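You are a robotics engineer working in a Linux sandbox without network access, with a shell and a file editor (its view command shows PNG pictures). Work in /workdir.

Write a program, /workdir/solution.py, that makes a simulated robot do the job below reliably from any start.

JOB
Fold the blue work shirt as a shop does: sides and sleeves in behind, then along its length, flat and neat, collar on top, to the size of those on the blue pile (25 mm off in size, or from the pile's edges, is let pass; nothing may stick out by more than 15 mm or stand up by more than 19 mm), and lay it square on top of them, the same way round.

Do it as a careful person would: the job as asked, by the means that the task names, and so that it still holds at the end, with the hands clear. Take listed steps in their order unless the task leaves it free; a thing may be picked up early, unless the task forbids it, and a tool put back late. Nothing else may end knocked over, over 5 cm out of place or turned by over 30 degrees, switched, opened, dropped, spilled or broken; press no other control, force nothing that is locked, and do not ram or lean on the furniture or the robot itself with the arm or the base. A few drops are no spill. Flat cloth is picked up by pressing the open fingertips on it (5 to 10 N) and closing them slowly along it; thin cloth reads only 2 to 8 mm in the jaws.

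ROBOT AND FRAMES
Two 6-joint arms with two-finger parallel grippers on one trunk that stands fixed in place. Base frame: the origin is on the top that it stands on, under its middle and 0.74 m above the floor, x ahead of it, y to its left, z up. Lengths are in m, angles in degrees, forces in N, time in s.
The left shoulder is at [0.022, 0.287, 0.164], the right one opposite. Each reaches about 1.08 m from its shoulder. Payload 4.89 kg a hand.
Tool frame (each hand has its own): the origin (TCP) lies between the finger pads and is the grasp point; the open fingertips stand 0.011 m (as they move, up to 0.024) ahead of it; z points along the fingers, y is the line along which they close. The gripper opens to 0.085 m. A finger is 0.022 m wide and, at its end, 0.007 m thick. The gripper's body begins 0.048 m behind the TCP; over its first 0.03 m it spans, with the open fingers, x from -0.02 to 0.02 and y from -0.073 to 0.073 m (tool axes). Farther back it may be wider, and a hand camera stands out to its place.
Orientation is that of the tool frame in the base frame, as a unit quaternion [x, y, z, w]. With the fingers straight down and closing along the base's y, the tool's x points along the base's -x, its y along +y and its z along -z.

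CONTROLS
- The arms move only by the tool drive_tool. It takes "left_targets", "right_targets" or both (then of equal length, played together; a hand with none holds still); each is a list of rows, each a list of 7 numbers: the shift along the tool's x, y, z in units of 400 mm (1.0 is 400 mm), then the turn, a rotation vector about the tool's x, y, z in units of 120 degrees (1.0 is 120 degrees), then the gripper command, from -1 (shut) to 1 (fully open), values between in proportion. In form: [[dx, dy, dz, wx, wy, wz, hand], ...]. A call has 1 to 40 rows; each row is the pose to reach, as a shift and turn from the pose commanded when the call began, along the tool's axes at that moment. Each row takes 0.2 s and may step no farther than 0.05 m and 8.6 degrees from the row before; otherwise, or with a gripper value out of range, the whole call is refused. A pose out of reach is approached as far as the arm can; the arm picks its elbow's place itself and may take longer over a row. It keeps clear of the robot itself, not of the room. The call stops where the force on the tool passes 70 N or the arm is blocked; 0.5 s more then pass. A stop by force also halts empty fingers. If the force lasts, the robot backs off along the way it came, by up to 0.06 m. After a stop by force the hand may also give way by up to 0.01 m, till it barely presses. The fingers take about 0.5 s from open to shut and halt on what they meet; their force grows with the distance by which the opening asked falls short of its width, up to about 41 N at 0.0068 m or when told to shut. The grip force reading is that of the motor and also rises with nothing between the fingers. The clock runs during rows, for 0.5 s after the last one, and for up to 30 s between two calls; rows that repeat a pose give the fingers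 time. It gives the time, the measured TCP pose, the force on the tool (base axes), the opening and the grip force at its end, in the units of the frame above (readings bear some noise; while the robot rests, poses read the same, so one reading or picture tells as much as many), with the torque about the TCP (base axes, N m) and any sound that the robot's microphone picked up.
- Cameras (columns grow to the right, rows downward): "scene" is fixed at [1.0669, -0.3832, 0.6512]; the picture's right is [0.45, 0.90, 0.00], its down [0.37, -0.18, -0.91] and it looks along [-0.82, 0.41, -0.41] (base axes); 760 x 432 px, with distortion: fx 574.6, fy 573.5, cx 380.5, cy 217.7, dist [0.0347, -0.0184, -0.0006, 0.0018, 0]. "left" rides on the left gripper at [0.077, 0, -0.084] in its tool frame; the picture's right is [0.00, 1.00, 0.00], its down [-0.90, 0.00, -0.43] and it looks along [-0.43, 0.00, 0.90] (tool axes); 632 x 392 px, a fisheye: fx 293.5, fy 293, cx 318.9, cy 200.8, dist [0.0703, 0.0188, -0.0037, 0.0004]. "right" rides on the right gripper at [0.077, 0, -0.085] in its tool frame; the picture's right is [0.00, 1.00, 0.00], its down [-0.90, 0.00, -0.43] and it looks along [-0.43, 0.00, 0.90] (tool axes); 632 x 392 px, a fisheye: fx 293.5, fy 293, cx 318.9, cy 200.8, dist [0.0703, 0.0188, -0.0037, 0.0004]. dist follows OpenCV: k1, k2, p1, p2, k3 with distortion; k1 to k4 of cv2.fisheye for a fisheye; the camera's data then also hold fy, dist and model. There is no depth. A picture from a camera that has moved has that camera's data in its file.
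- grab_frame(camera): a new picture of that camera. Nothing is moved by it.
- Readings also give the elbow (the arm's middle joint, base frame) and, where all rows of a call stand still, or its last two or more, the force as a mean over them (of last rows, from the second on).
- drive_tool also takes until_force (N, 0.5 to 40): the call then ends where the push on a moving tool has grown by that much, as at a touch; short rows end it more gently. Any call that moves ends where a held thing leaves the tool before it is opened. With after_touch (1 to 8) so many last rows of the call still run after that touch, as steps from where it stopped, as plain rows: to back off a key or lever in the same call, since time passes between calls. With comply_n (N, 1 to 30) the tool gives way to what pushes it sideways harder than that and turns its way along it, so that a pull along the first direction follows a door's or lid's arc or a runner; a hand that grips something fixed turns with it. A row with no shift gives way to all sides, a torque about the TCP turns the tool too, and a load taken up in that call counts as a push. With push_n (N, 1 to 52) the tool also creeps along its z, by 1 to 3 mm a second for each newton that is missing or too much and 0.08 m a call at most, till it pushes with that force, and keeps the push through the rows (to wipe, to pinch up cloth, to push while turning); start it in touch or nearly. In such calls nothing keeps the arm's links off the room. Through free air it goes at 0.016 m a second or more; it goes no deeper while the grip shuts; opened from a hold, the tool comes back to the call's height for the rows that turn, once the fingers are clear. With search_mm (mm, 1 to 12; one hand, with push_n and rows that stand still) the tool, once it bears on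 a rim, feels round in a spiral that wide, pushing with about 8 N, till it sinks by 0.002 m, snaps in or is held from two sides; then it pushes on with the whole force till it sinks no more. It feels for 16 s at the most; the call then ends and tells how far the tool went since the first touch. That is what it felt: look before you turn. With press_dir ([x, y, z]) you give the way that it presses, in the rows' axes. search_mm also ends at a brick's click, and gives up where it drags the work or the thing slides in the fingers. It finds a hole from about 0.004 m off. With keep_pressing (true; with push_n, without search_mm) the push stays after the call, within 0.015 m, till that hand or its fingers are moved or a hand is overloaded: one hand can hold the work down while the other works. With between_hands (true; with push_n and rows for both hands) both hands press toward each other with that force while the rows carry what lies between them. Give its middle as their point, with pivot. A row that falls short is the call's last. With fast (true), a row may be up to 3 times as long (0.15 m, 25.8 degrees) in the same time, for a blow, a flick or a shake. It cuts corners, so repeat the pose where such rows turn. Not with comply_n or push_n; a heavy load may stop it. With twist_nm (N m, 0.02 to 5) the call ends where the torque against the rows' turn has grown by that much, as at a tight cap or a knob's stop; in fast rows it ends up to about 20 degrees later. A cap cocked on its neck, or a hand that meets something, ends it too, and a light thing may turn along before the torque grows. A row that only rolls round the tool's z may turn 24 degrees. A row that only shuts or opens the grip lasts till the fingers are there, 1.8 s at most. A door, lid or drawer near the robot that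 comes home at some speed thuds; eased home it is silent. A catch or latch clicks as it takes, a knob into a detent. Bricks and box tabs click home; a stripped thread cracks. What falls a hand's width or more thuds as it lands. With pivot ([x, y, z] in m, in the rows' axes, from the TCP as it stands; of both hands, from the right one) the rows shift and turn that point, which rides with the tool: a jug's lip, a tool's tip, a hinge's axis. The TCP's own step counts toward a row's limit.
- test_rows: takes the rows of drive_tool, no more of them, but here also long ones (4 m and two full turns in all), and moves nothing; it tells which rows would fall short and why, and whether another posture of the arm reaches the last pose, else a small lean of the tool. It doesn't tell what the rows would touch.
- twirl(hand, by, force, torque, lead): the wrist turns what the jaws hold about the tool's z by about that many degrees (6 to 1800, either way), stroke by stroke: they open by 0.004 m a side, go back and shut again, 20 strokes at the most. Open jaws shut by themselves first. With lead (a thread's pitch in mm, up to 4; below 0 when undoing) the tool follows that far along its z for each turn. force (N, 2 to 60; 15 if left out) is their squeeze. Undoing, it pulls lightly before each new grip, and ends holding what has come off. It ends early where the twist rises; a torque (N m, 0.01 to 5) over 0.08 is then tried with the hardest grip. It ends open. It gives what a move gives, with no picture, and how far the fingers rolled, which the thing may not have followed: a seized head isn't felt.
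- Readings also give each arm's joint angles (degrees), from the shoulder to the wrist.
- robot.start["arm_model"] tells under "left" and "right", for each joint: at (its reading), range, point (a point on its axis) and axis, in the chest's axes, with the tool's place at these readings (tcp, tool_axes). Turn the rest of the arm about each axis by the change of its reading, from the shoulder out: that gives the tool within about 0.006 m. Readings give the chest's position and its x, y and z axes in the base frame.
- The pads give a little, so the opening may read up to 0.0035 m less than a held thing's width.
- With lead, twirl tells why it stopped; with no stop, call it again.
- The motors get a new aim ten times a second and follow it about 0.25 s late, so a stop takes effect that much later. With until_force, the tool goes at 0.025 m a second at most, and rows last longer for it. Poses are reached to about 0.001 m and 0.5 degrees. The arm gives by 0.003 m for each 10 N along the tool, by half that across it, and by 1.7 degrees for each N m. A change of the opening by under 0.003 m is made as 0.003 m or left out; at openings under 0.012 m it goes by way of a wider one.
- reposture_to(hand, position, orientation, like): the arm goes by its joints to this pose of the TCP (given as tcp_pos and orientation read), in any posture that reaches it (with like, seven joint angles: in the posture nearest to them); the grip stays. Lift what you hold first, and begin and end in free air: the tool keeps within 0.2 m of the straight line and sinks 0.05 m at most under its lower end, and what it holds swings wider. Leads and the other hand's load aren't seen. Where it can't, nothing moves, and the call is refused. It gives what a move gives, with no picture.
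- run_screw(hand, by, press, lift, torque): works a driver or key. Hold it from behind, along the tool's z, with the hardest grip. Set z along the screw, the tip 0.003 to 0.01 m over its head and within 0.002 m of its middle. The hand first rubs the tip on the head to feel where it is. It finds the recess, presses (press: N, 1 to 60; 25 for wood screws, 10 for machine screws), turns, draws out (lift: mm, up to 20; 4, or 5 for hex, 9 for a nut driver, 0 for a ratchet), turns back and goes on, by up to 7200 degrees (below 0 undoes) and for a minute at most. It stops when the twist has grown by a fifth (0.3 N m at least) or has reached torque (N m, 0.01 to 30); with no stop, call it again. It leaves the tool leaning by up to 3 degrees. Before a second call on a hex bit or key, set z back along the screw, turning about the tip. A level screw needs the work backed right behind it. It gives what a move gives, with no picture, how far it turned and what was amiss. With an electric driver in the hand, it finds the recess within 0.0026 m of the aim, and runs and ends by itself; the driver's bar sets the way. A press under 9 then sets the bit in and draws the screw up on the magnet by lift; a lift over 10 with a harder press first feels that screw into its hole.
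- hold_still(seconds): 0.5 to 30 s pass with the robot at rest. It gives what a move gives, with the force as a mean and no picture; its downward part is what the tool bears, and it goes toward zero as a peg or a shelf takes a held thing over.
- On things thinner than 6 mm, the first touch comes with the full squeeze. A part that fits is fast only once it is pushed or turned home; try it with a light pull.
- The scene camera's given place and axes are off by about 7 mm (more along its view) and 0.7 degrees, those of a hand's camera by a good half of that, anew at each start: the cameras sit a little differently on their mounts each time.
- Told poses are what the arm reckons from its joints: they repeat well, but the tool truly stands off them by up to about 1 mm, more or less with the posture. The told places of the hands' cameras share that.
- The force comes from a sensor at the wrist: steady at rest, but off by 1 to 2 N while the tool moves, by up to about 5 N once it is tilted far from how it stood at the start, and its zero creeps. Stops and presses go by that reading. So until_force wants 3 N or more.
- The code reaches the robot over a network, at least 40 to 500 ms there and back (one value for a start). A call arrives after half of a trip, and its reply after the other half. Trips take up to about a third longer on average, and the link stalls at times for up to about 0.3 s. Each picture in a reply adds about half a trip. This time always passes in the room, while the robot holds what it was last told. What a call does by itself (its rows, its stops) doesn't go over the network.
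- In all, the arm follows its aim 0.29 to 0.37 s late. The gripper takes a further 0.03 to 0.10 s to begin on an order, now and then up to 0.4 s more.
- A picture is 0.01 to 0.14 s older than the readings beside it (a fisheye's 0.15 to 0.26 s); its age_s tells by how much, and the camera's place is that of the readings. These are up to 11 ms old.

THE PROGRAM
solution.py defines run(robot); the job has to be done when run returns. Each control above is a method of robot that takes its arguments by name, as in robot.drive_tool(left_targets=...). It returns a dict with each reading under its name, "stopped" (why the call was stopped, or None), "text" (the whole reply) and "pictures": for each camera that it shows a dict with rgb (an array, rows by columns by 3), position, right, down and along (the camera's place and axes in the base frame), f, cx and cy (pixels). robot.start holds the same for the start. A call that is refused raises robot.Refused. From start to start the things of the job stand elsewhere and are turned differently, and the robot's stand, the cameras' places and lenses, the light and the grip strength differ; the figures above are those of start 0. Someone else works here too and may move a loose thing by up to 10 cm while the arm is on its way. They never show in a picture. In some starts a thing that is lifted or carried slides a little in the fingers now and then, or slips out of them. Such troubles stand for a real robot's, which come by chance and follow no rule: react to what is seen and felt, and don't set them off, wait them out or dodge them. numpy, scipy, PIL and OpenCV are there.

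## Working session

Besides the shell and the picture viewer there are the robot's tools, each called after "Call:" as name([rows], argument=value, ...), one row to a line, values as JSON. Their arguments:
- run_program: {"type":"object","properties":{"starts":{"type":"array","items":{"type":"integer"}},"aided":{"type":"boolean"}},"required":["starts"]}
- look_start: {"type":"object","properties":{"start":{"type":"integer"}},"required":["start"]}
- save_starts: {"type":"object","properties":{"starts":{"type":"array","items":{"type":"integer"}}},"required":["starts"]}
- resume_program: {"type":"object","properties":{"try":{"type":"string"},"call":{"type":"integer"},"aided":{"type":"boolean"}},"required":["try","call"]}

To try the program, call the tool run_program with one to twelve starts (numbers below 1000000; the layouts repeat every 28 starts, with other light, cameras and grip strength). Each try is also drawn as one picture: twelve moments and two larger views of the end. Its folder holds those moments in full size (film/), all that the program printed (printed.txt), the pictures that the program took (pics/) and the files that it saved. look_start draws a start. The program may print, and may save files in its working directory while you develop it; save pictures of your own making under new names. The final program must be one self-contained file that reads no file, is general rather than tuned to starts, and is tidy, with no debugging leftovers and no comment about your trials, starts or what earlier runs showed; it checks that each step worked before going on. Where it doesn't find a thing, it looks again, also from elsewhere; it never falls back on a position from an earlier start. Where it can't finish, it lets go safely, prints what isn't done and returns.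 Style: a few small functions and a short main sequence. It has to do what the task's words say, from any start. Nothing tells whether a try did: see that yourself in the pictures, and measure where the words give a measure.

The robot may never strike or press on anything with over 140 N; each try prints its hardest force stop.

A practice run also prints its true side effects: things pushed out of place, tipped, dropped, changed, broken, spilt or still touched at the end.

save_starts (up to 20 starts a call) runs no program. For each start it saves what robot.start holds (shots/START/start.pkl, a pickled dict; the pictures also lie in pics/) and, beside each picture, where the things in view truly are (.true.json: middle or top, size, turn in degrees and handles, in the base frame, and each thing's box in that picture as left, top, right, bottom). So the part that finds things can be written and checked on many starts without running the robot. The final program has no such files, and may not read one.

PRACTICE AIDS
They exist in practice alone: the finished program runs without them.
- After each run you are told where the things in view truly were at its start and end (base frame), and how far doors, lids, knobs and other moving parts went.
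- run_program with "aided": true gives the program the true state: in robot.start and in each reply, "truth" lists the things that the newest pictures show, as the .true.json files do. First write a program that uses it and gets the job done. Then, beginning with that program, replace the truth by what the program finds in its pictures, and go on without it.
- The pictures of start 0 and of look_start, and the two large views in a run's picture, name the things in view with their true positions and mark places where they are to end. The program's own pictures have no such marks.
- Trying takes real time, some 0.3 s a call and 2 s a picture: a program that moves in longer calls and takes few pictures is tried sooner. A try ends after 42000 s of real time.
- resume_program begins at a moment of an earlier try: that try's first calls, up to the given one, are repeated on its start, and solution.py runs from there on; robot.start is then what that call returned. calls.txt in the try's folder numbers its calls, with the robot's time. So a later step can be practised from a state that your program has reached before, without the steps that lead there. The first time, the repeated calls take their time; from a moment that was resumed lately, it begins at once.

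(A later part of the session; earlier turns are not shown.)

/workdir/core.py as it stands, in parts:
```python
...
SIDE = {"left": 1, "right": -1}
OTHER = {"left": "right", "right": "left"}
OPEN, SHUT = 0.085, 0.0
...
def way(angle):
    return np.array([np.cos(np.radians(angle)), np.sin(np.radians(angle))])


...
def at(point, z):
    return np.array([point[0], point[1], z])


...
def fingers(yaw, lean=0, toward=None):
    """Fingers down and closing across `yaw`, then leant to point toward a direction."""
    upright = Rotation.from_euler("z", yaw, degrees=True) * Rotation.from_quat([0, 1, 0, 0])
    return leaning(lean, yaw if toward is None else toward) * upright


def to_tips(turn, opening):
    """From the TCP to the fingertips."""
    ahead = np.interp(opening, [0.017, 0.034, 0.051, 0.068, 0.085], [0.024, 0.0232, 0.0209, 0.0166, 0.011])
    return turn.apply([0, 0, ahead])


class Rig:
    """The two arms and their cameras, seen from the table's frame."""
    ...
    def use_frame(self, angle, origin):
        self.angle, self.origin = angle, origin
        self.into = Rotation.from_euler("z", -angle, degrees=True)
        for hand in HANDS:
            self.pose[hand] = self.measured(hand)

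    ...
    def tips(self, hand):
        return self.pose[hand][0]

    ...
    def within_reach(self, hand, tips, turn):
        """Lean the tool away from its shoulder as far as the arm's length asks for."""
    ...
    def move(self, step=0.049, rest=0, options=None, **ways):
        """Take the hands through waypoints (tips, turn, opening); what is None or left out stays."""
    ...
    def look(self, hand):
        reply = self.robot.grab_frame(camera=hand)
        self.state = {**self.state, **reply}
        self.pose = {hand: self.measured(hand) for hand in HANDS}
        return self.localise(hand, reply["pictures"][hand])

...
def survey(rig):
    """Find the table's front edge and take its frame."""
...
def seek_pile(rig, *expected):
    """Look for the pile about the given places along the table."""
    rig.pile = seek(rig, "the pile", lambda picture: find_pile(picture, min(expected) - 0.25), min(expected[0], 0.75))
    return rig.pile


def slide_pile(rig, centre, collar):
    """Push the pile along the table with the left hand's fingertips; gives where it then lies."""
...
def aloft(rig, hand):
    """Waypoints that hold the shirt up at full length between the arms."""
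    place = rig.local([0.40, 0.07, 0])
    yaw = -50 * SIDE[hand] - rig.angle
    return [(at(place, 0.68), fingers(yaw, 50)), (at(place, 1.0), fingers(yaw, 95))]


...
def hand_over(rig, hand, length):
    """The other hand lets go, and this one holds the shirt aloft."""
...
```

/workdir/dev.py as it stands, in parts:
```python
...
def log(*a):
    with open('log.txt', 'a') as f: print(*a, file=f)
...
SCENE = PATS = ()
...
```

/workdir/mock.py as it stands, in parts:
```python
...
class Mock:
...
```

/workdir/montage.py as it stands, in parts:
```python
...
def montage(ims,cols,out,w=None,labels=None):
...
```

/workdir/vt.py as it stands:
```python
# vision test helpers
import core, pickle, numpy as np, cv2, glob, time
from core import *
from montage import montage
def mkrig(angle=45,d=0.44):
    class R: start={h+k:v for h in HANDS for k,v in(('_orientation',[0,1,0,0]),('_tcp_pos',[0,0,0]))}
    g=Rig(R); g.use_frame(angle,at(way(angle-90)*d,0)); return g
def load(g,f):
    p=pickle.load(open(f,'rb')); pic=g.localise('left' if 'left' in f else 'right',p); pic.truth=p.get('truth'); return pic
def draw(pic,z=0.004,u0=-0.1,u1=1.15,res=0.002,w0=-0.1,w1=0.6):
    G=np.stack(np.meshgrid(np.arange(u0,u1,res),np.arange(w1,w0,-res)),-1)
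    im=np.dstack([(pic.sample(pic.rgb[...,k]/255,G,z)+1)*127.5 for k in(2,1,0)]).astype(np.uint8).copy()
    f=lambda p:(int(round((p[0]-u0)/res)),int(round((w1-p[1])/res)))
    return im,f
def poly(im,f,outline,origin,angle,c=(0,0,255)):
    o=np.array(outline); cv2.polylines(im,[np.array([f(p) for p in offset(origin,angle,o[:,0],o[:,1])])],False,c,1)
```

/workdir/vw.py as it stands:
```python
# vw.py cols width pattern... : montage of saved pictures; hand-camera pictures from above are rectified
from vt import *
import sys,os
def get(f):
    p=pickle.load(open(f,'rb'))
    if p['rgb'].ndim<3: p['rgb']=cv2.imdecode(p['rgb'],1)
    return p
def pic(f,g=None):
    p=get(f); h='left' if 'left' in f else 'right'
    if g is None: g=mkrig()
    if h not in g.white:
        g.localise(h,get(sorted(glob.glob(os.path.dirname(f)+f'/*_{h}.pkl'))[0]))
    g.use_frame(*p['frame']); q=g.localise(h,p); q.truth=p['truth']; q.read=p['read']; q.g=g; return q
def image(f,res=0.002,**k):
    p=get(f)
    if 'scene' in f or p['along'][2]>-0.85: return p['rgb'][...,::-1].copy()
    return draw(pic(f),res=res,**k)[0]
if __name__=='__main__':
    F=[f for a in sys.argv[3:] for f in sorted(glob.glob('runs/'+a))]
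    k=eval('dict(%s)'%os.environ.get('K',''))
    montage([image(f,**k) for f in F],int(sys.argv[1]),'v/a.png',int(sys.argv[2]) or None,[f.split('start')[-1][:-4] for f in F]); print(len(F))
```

View /workdir/v/a.png

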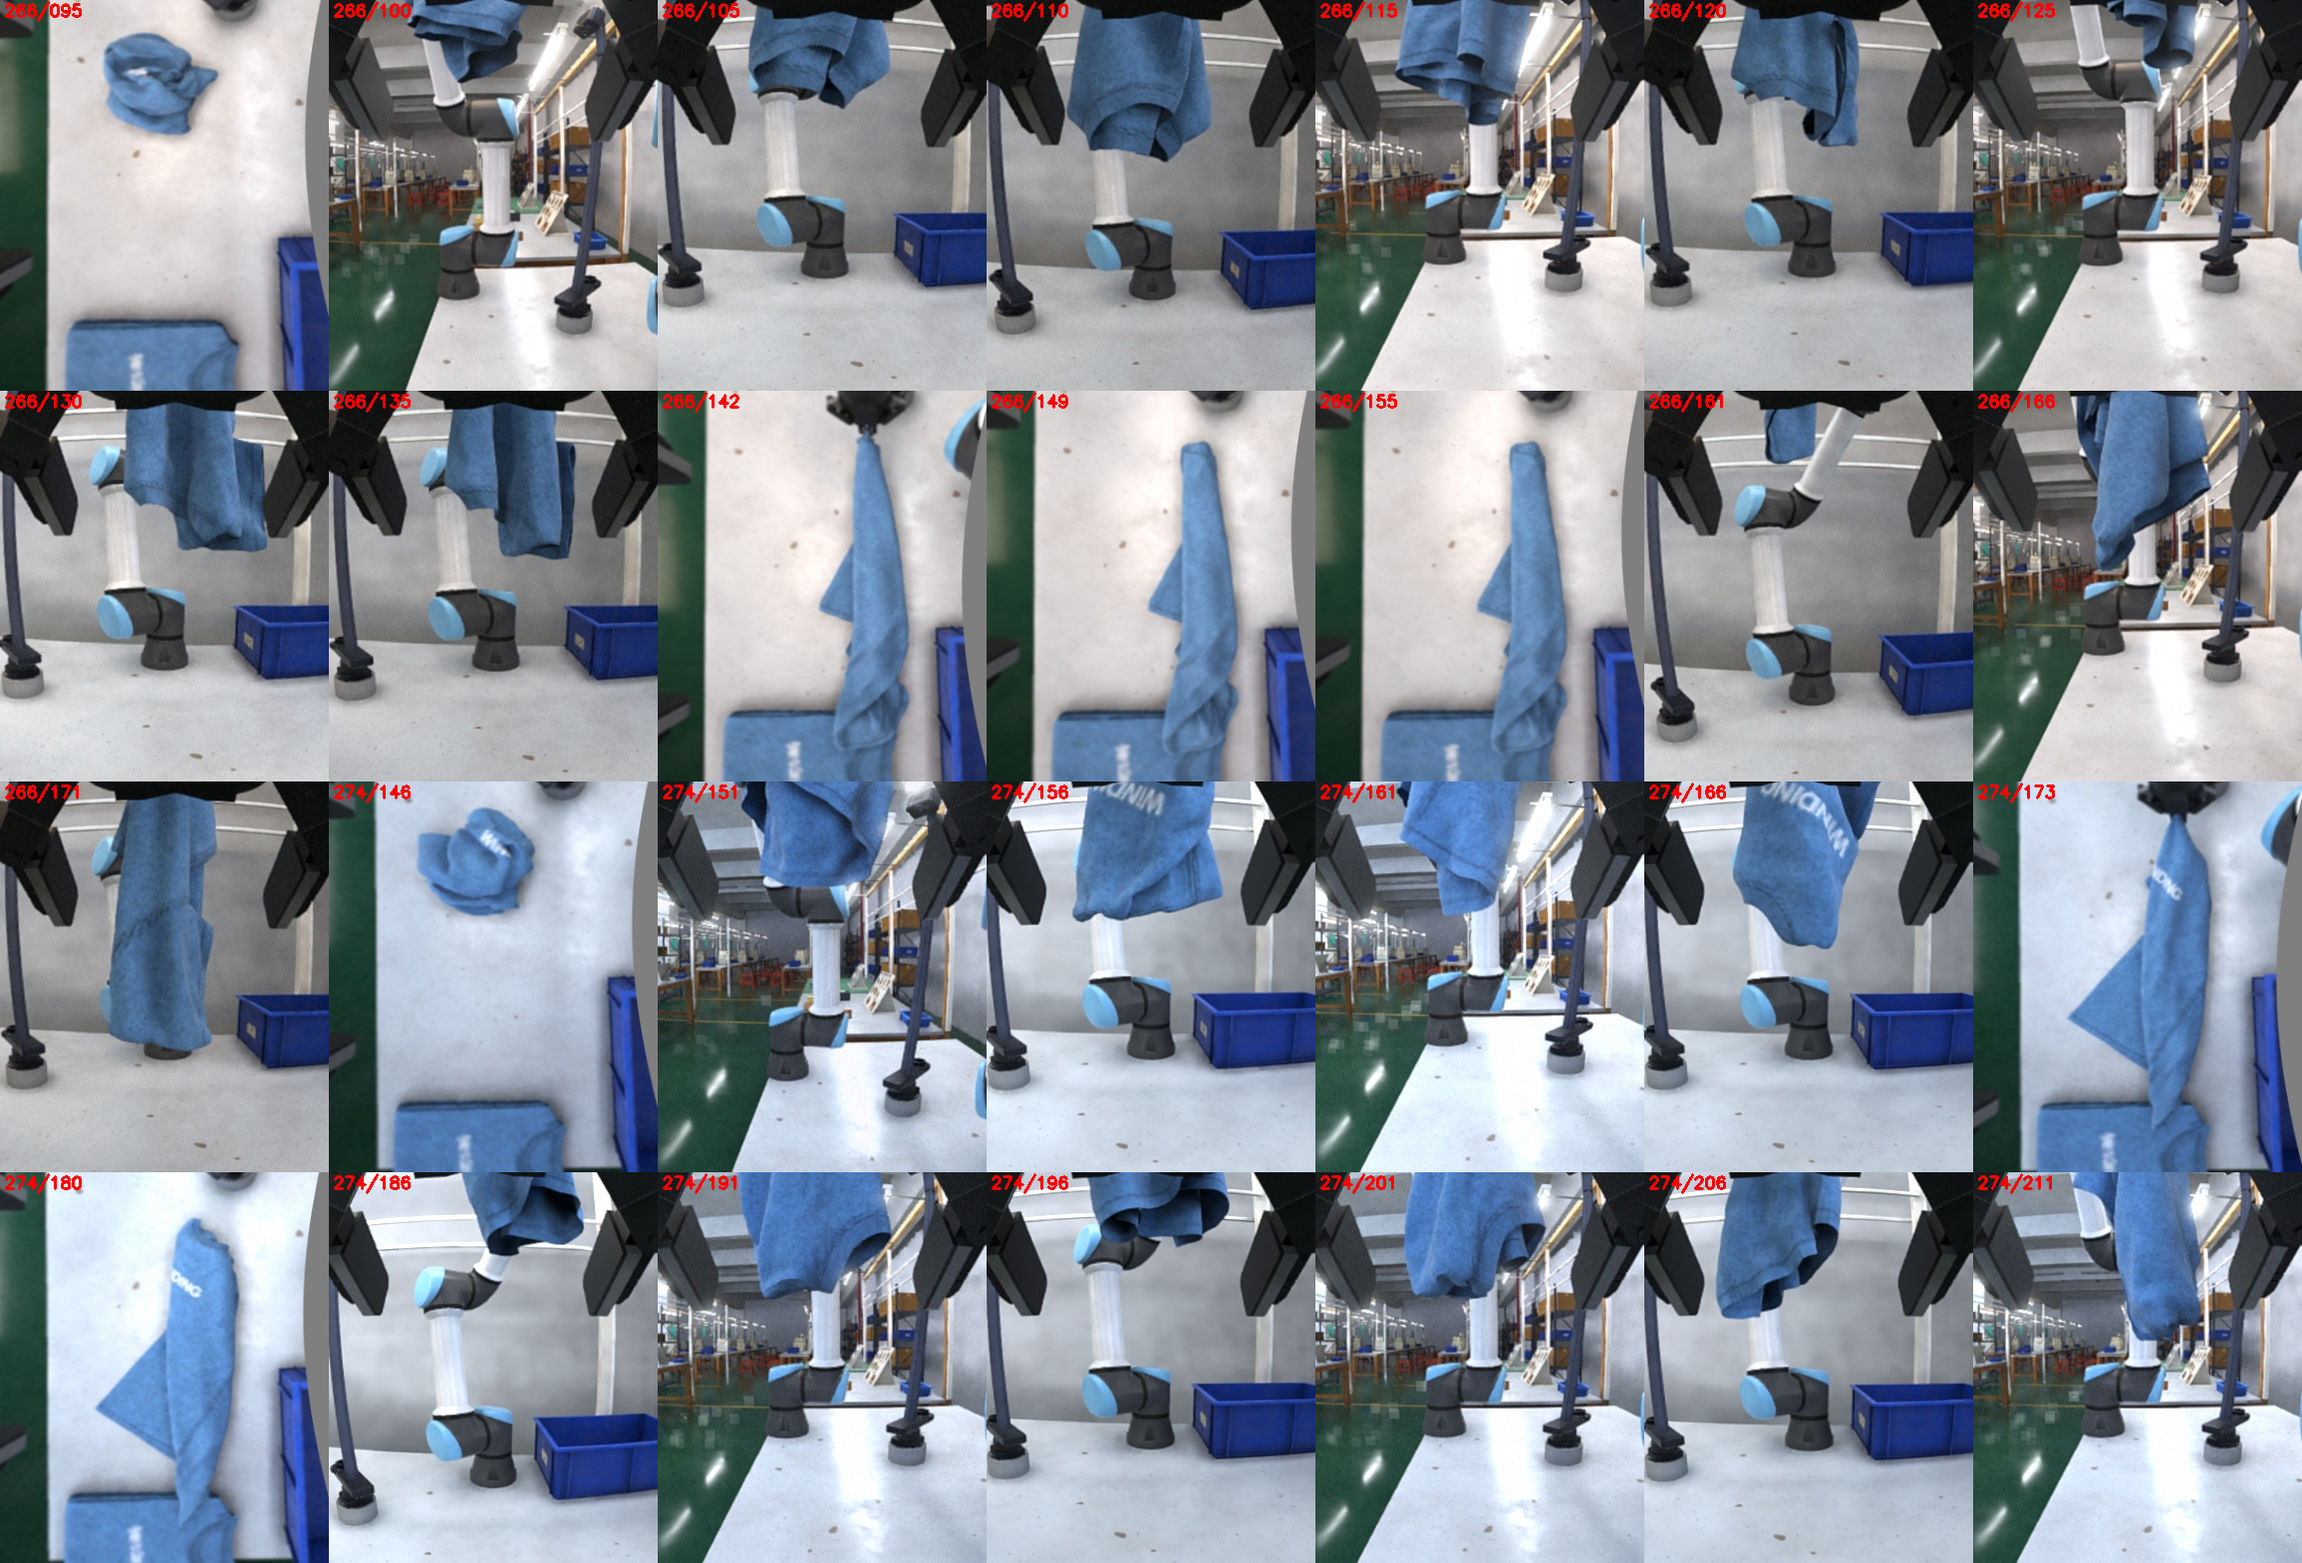

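```bash
cd /workdir && cat > t12.py <<'EOF'
import mock,core,kin,numpy as np,pickle
from core import *
np.set_printoptions(precision=2,suppress=True,linewidth=200)
m=mock.Mock(15,45,0.51); g=Rig(m); g.use_frame(45,at(way(-45)*0.51,0))
def setp(h,p):
    t,R,o=p; R=g.within_reach(h,np.array(t),R); g.pose[h]=(np.array(t),R,o)
rec=[]
g.play=lambda paths,**k:rec.append(paths)
for hand in ('right','left'):
  for L in (0.5,0.64,0.68,0.75):
    o=OTHER[hand]; setp(o,(*aloft(g,o)[1],0)); setp(hand,(g.tips(o)-(0,0,L),fingers(-87*SIDE[hand]-45,60),0))
    hand_over(g,hand,L); P=rec[-1]
    for h in P:
        E=np.array([kin.ik(h,g.into.inv().apply(t-to_tips(R,op))+g.origin,g.into.inv()*R)[1] for t,R,op in P[h]])
        i=E[:,2,0].argmin(); print(hand,L,h,'elbow',E[i,2],'w1',E[i,3],'row',i+1,'of',len(E), ('row12',E[11,2],E[11,3]) if h==o else '')
for d in (0.39,0.51):
  g.use_frame(45,at(way(-45)*d,0))
  for u in (0.9,1.0,1.05,1.1,1.14):
    for w in (0.2,):
      for lean in range(0,60):
        R=fingers(0,lean)
        if (g.within_reach('left',np.array([u,w,0.008]),R)*R.inv()).magnitude()<1e-6: print(d,u,w,lean); break
EOF
python t12.py; grep "^175\|^174\|^173" runs/023_start266/log.txt | cut -c1-200; ls shots/15 shots/15/pics
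```

```text
right 0.5 right elbow [-0.08 -0.42  0.57] w1 [ 0.31 -0.41  0.62] row 6 of 32 
right 0.5 left elbow [-0.11  0.32  0.54] w1 [0.12 0.44 0.84] row 4 of 32 ('row12', array([-0.09,  0.28,  0.54]), array([0.12, 0.46, 0.81]))
right 0.64 right elbow [-0.08 -0.42  0.57] w1 [ 0.31 -0.4   0.51] row 9 of 34 
right 0.64 left elbow [-0.11  0.29  0.53] w1 [0.09 0.44 0.83] row 4 of 34 ('row12', array([-0.02,  0.26,  0.55]), array([0.1 , 0.49, 0.85]))
right 0.68 right elbow [-0.08 -0.43  0.57] w1 [ 0.31 -0.38  0.52] row 10 of 34 
right 0.68 left elbow [-0.1   0.32  0.54] w1 [0.13 0.45 0.82] row 3 of 34 ('row12', array([-0.  ,  0.26,  0.55]), array([0.1 , 0.5 , 0.85]))
right 0.75 right elbow [-0.07 -0.44  0.57] w1 [ 0.31 -0.37  0.52] row 12 of 35 
right 0.75 left elbow [-0.1   0.31  0.54] w1 [0.14 0.46 0.82] row 3 of 35 ('row12', array([0.02, 0.27, 0.56]), array([0.1 , 0.53, 0.85]))
left 0.5 left elbow [-0.1   0.4   0.56] w1 [0.28 0.44 0.64] row 1 of 32 
left 0.5 right elbow [-0.12 -0.41  0.55] w1 [ 0.2  -0.41  0.77] row 12 of 32 ('row12', array([-0.12, -0.41,  0.55]), array([ 0.2 , -0.41,  0.77]))
left 0.64 left elbow [-0.12  0.37  0.55] w1 [0.26 0.46 0.63] row 11 of 34 
left 0.64 right elbow [-0.16 -0.35  0.52] w1 [ 0.14 -0.44  0.75] row 8 of 34 ('row12', array([-0.14, -0.31,  0.52]), array([ 0.12, -0.44,  0.78]))
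left 0.68 left elbow [-0.12  0.37  0.55] w1 [0.26 0.46 0.6 ] row 11 of 34 
left 0.68 right elbow [-0.17 -0.31  0.5 ] w1 [ 0.11 -0.44  0.74] row 8 of 34 ('row12', array([-0.13, -0.28,  0.52]), array([ 0.11, -0.45,  0.78]))
left 0.75 left elbow [-0.12  0.37  0.54] w1 [0.26 0.46 0.55] row 12 of 35 
left 0.75 right elbow [-0.16 -0.28  0.5 ] w1 [ 0.1  -0.44  0.74] row 8 of 35 ('row12', array([-0.09, -0.23,  0.51]), array([ 0.09, -0.44,  0.79]))
0.39 0.9 0.2 0
0.39 1.0 0.2 0
0.39 1.05 0.2 0
0.39 1.1 0.2 0
0.39 1.14 0.2 4
0.51 0.9 0.2 0
0.51 1.0 0.2 0
0.51 1.05 0.2 2
0.51 1.1 0.2 12
0.51 1.14 0.2 22
173 look right spread>take_diagonal>take_tip False
174 spread>take_diagonal>take_tip t 477.8 wall 5722 | l [0.333, 0.186, 0.997] w0.002 F[-2.9, -3.5, -1.5] | r [0.355, 0.088, 0.215] w0.0029 F[0.8, 0.5, 1.4] 
175 spread>lay_diagonal>follow t 482.8 wall 5776 | l [0.956, 0.055, 0.485] w0.0004 F[0.3, -1.6, 0.4] | r [0.141, 0.045, 0.488] w0.0029 F[-0.1, 1.0, -1.1] stopped in row 22 (left hand): the held thing 
shots/15:
pics
start.pkl

shots/15/pics:
000_left.json
000_left.png
000_left.true.json
000_right.json
000_right.png
000_right.true.json
000_scene.json
000_scene.png
000_scene.true.json
```

```bash
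cd /workdir && python - <<'EOF'
from vw import *
F=['runs/023_start267/026_spread_right.pkl','runs/023_start267/021_spread_left.pkl','runs/023_start266/100_spread_left.pkl','runs/023_start266/161_spread_right.pkl']
montage([cv2.resize(get(f)['rgb'][::-1,::-1,::-1].copy(),None,fx=1.5,fy=1.5) for f in F],2,'v/a.png',None,F)
EOF
```

```text
(no output)
```

View /workdir/v/a.png

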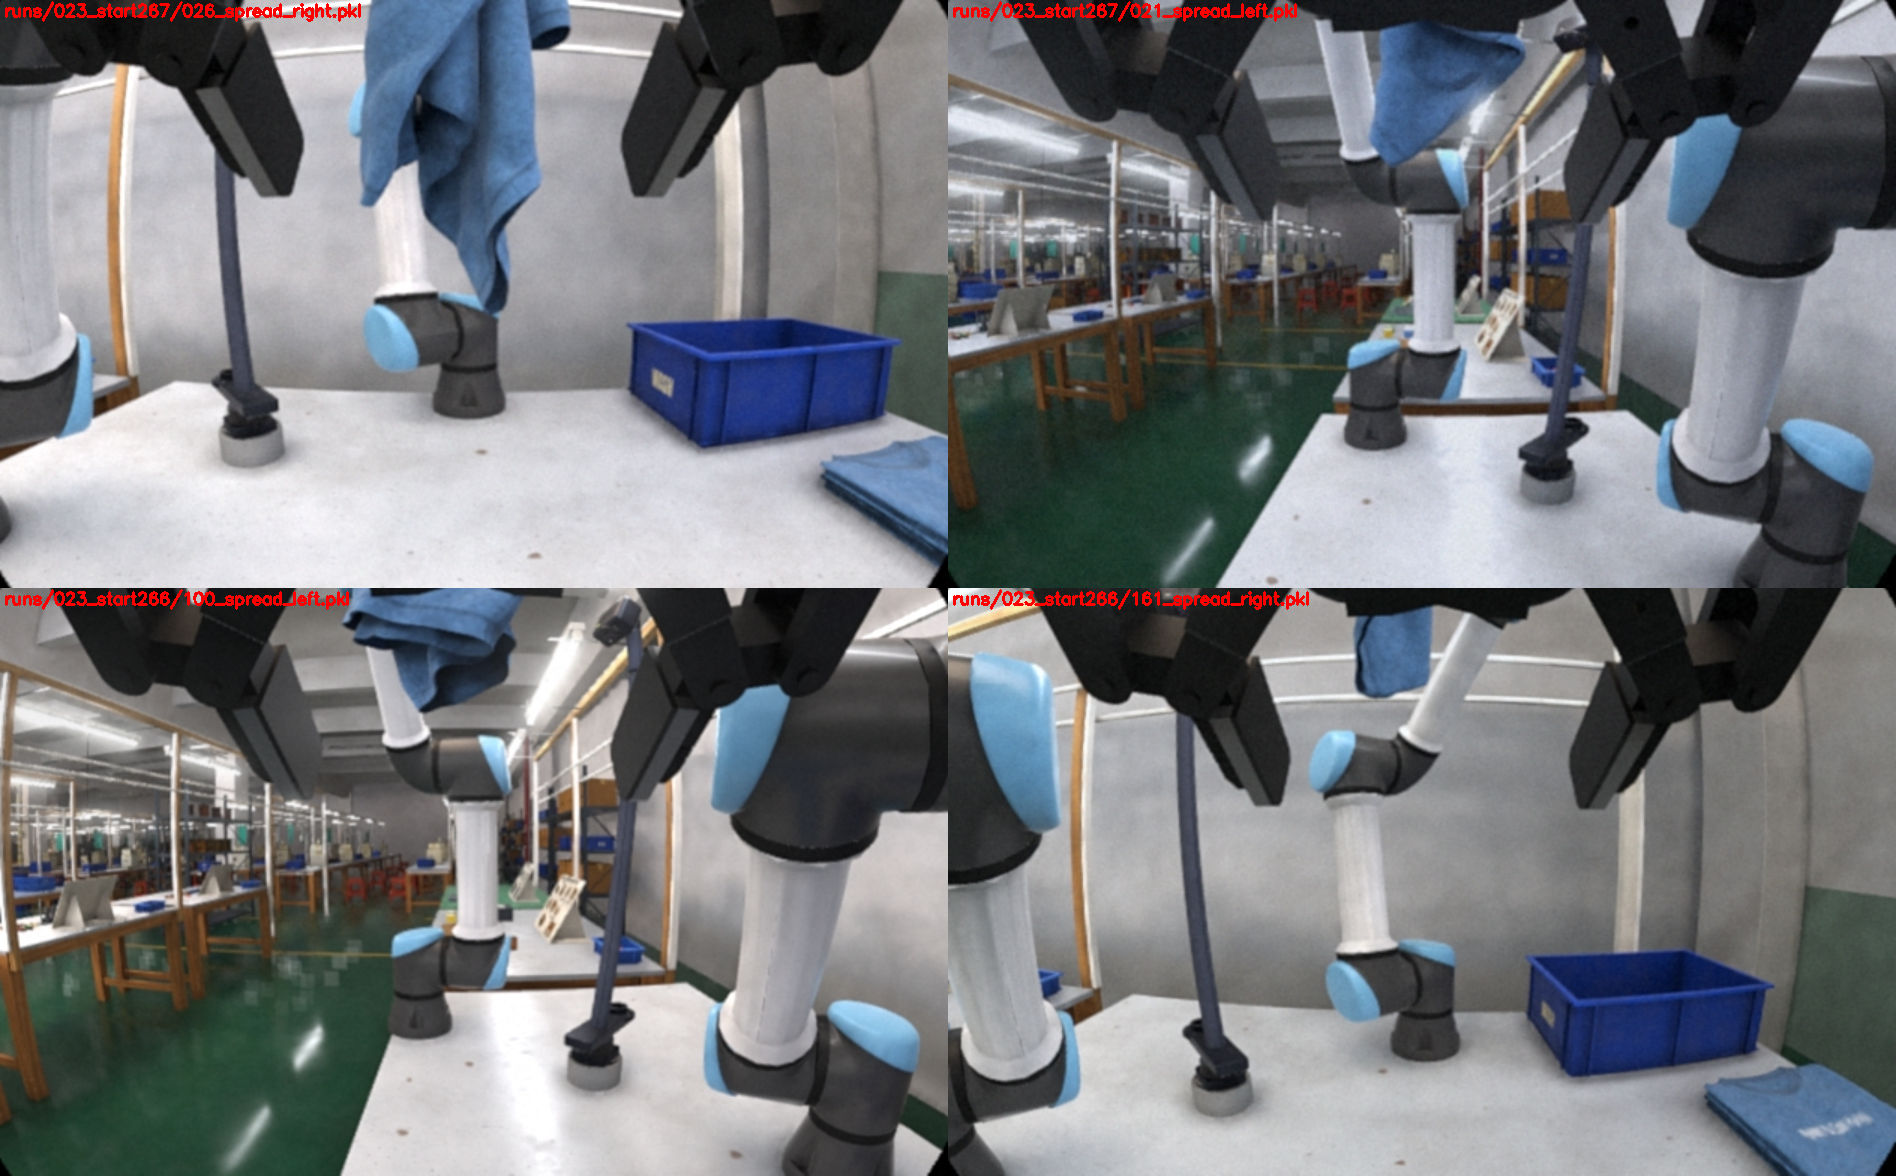

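```bash
cd /workdir && cat > x2.py <<'EOF'

def _run(robot):
    rig = Rig(robot); survey(rig); home = seek_pile(rig, 0.6, 0.45)
    for park, z, lean, step in TESTS:
        log('TEST', park, z, lean, step)
        pile = slide_pile(rig, np.array([park, rig.pile.centre[1]]), 90)
        u, w = pile.centre[0] + pile.width / 2 + 0.035, pile.centre[1]
        while (rig.within_reach('left', np.array([u, w, z]), fingers(0, lean)) * fingers(0, lean).inv()).magnitude() > 1e-6: lean += 2
        log('lean', lean)
        rig.move(left=[((u, w, 0.2), fingers(0, lean), OPEN), ((u, w, 0.05),), ((u, w, z),)], step=[0.049, 0.049, 0.01])
        for k in range(1, 8):
            rig.move(step=step, rest=2, left=[((u - 0.02 * k, w, z),)])
            if k in (1, 2, 3, 5): rig.look('left'); rig.move(left=[((u - 0.02 * k, w, z),)])
        rig.move(step=0.02, left=[((0.8, w, z), fingers(0, 8)), ((0.83, w, 0.015),)])
        rig.move(left=[((0.83, w, 0.2),)])
        seek_pile(rig, 0.65)
COMMON = dict(SCENE=())
LANES = {22: dict(TESTS=[(0.955, 0.005, 8, 0.02), (0.955, 0.005, 8, 0.005)]),
         50: dict(TESTS=[(0.94, 0.005, 0, 0.02), (0.94, 0.005, 8, 0.02)]),
         78: dict(TESTS=[(0.955, 0.009, 8, 0.02), (0.925, 0.007, 0, 0.02)]),
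         20: dict(TESTS=[(0.955, 0.009, 0, 0.02), (0.955, 0.012, 0, 0.02)]),
         21: dict(TESTS=[(0.955, 0.009, 0, 0.02), (0.955, 0.006, 0, 0.02)])}
EOF
cat core.py dev.py x2.py > solution.py; python -c "import solution"
```

```text
(no output)
```

Call:
run_program(starts=[22,50,78,20,21], aided=true)

```text
start 22: the program ran to its end; ended at 49 s after 29 calls; force stops 0; side effects: shirt pile was pushed out of place; shirt pile was pushed out of place; shirt pile is still touched; picture: runs/024_start22/film.png
truly, at the start (base frame, m): blue work shirt middle [0.206, -0.061, 0.045], its own corners (two of the hem, then the upper outer ends) [[0.197, -0.068, 0.055], [0.277, -0.11, 0.002], [0.213, -0.087, 0.001], [0.29, 0.033, 0.001]], the middle of its top edge [0.236, -0.035, 0.004], 13% lying open; folded blue work shirt middle [0.442, 0.207, 0.029], turned 43.0 degrees; folded blue work shirt middle [0.446, 0.218, 0.009], turned 41.0 degrees
truly, at the end (base frame, m): blue work shirt middle [0.206, -0.061, 0.045], its own corners (two of the hem, then the upper outer ends) [[0.197, -0.068, 0.055], [0.277, -0.11, 0.002], [0.213, -0.087, 0.001], [0.29, 0.033, 0.001]], the middle of its top edge [0.236, -0.035, 0.004], 13% lying open; folded blue work shirt middle [0.724, 0.498, 0.029], turned 46.0 degrees

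start 50: the program ran to its end; ended at 101 s after 62 calls; force stops 0; side effects: shirt pile was pushed out of place; picture: runs/024_start50/film.png
truly, at the start (base frame, m): blue work shirt middle [0.206, -0.061, 0.045], its own corners (two of the hem, then the upper outer ends) [[0.197, -0.068, 0.055], [0.277, -0.11, 0.002], [0.213, -0.087, 0.001], [0.29, 0.033, 0.001]], the middle of its top edge [0.236, -0.035, 0.004], 13% lying open; folded blue work shirt middle [0.442, 0.207, 0.029], turned 43.0 degrees; folded blue work shirt middle [0.446, 0.218, 0.009], turned 41.0 degrees
truly, at the end (base frame, m): blue work shirt middle [0.206, -0.061, 0.045], its own corners (two of the hem, then the upper outer ends) [[0.197, -0.068, 0.055], [0.277, -0.11, 0.002], [0.213, -0.087, 0.001], [0.29, 0.033, 0.001]], the middle of its top edge [0.236, -0.035, 0.004], 13% lying open

start 78: the program ran to its end; ended at 112 s after 63 calls; force stops 0; side effects: shirt pile was pushed out of place; picture: runs/024_start78/film.png
truly, at the start (base frame, m): blue work shirt middle [0.206, -0.061, 0.045], its own corners (two of the hem, then the upper outer ends) [[0.197, -0.068, 0.055], [0.277, -0.11, 0.002], [0.213, -0.087, 0.001], [0.29, 0.033, 0.001]], the middle of its top edge [0.236, -0.035, 0.004], 13% lying open; folded blue work shirt middle [0.442, 0.207, 0.029], turned 43.0 degrees; folded blue work shirt middle [0.446, 0.218, 0.009], turned 41.0 degrees
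truly, at the end (base frame, m): blue work shirt middle [0.206, -0.061, 0.045], its own corners (two of the hem, then the upper outer ends) [[0.197, -0.068, 0.055], [0.277, -0.11, 0.002], [0.213, -0.087, 0.001], [0.29, 0.033, 0.001]], the middle of its top edge [0.236, -0.035, 0.004], 13% lying open

start 20: the program ran to its end; ended at 100 s after 62 calls; force stops 0; side effects: none; picture: runs/024_start20/film.png
truly, at the start (base frame, m): blue work shirt middle [0.363, -0.051, 0.045], its own corners (two of the hem, then the upper outer ends) [[0.352, -0.056, 0.055], [0.421, -0.115, 0.002], [0.364, -0.077, 0.001], [0.466, 0.022, 0.001]], the middle of its top edge [0.397, -0.032, 0.004], 13% lying open; folded blue work shirt middle [0.63, 0.248, 0.029], turned 46.0 degrees; folded blue work shirt middle [0.631, 0.258, 0.009], turned 43.0 degrees
truly, at the end (base frame, m): blue work shirt middle [0.363, -0.051, 0.045], its own corners (two of the hem, then the upper outer ends) [[0.352, -0.056, 0.055], [0.421, -0.115, 0.002], [0.364, -0.077, 0.001], [0.466, 0.022, 0.001]], the middle of its top edge [0.397, -0.032, 0.004], 13% lying open

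start 21: the program ran to its end; ended at 100 s after 62 calls; force stops 0; side effects: shirt pile was pushed out of place; picture: runs/024_start21/film.png
truly, at the start (base frame, m): blue work shirt middle [0.323, 0.051, 0.045], its own corners (two of the hem, then the upper outer ends) [[0.312, 0.046, 0.055], [0.379, -0.015, 0.002], [0.323, 0.024, 0.001], [0.428, 0.12, 0.001]], the middle of its top edge [0.357, 0.068, 0.004], 13% lying open; folded blue work shirt middle [0.569, 0.269, 0.029], turned 50.0 degrees; folded blue work shirt middle [0.568, 0.274, 0.009], turned 48.0 degrees
truly, at the end (base frame, m): blue work shirt middle [0.33, 0.06, 0.042], its own corners (two of the hem, then the upper outer ends) [[0.318, 0.05, 0.053], [0.379, -0.015, 0.001], [0.323, 0.024, 0.001], [0.471, 0.175, 0.003]], the middle of its top edge [0.359, 0.069, 0.004], 15% lying open
```

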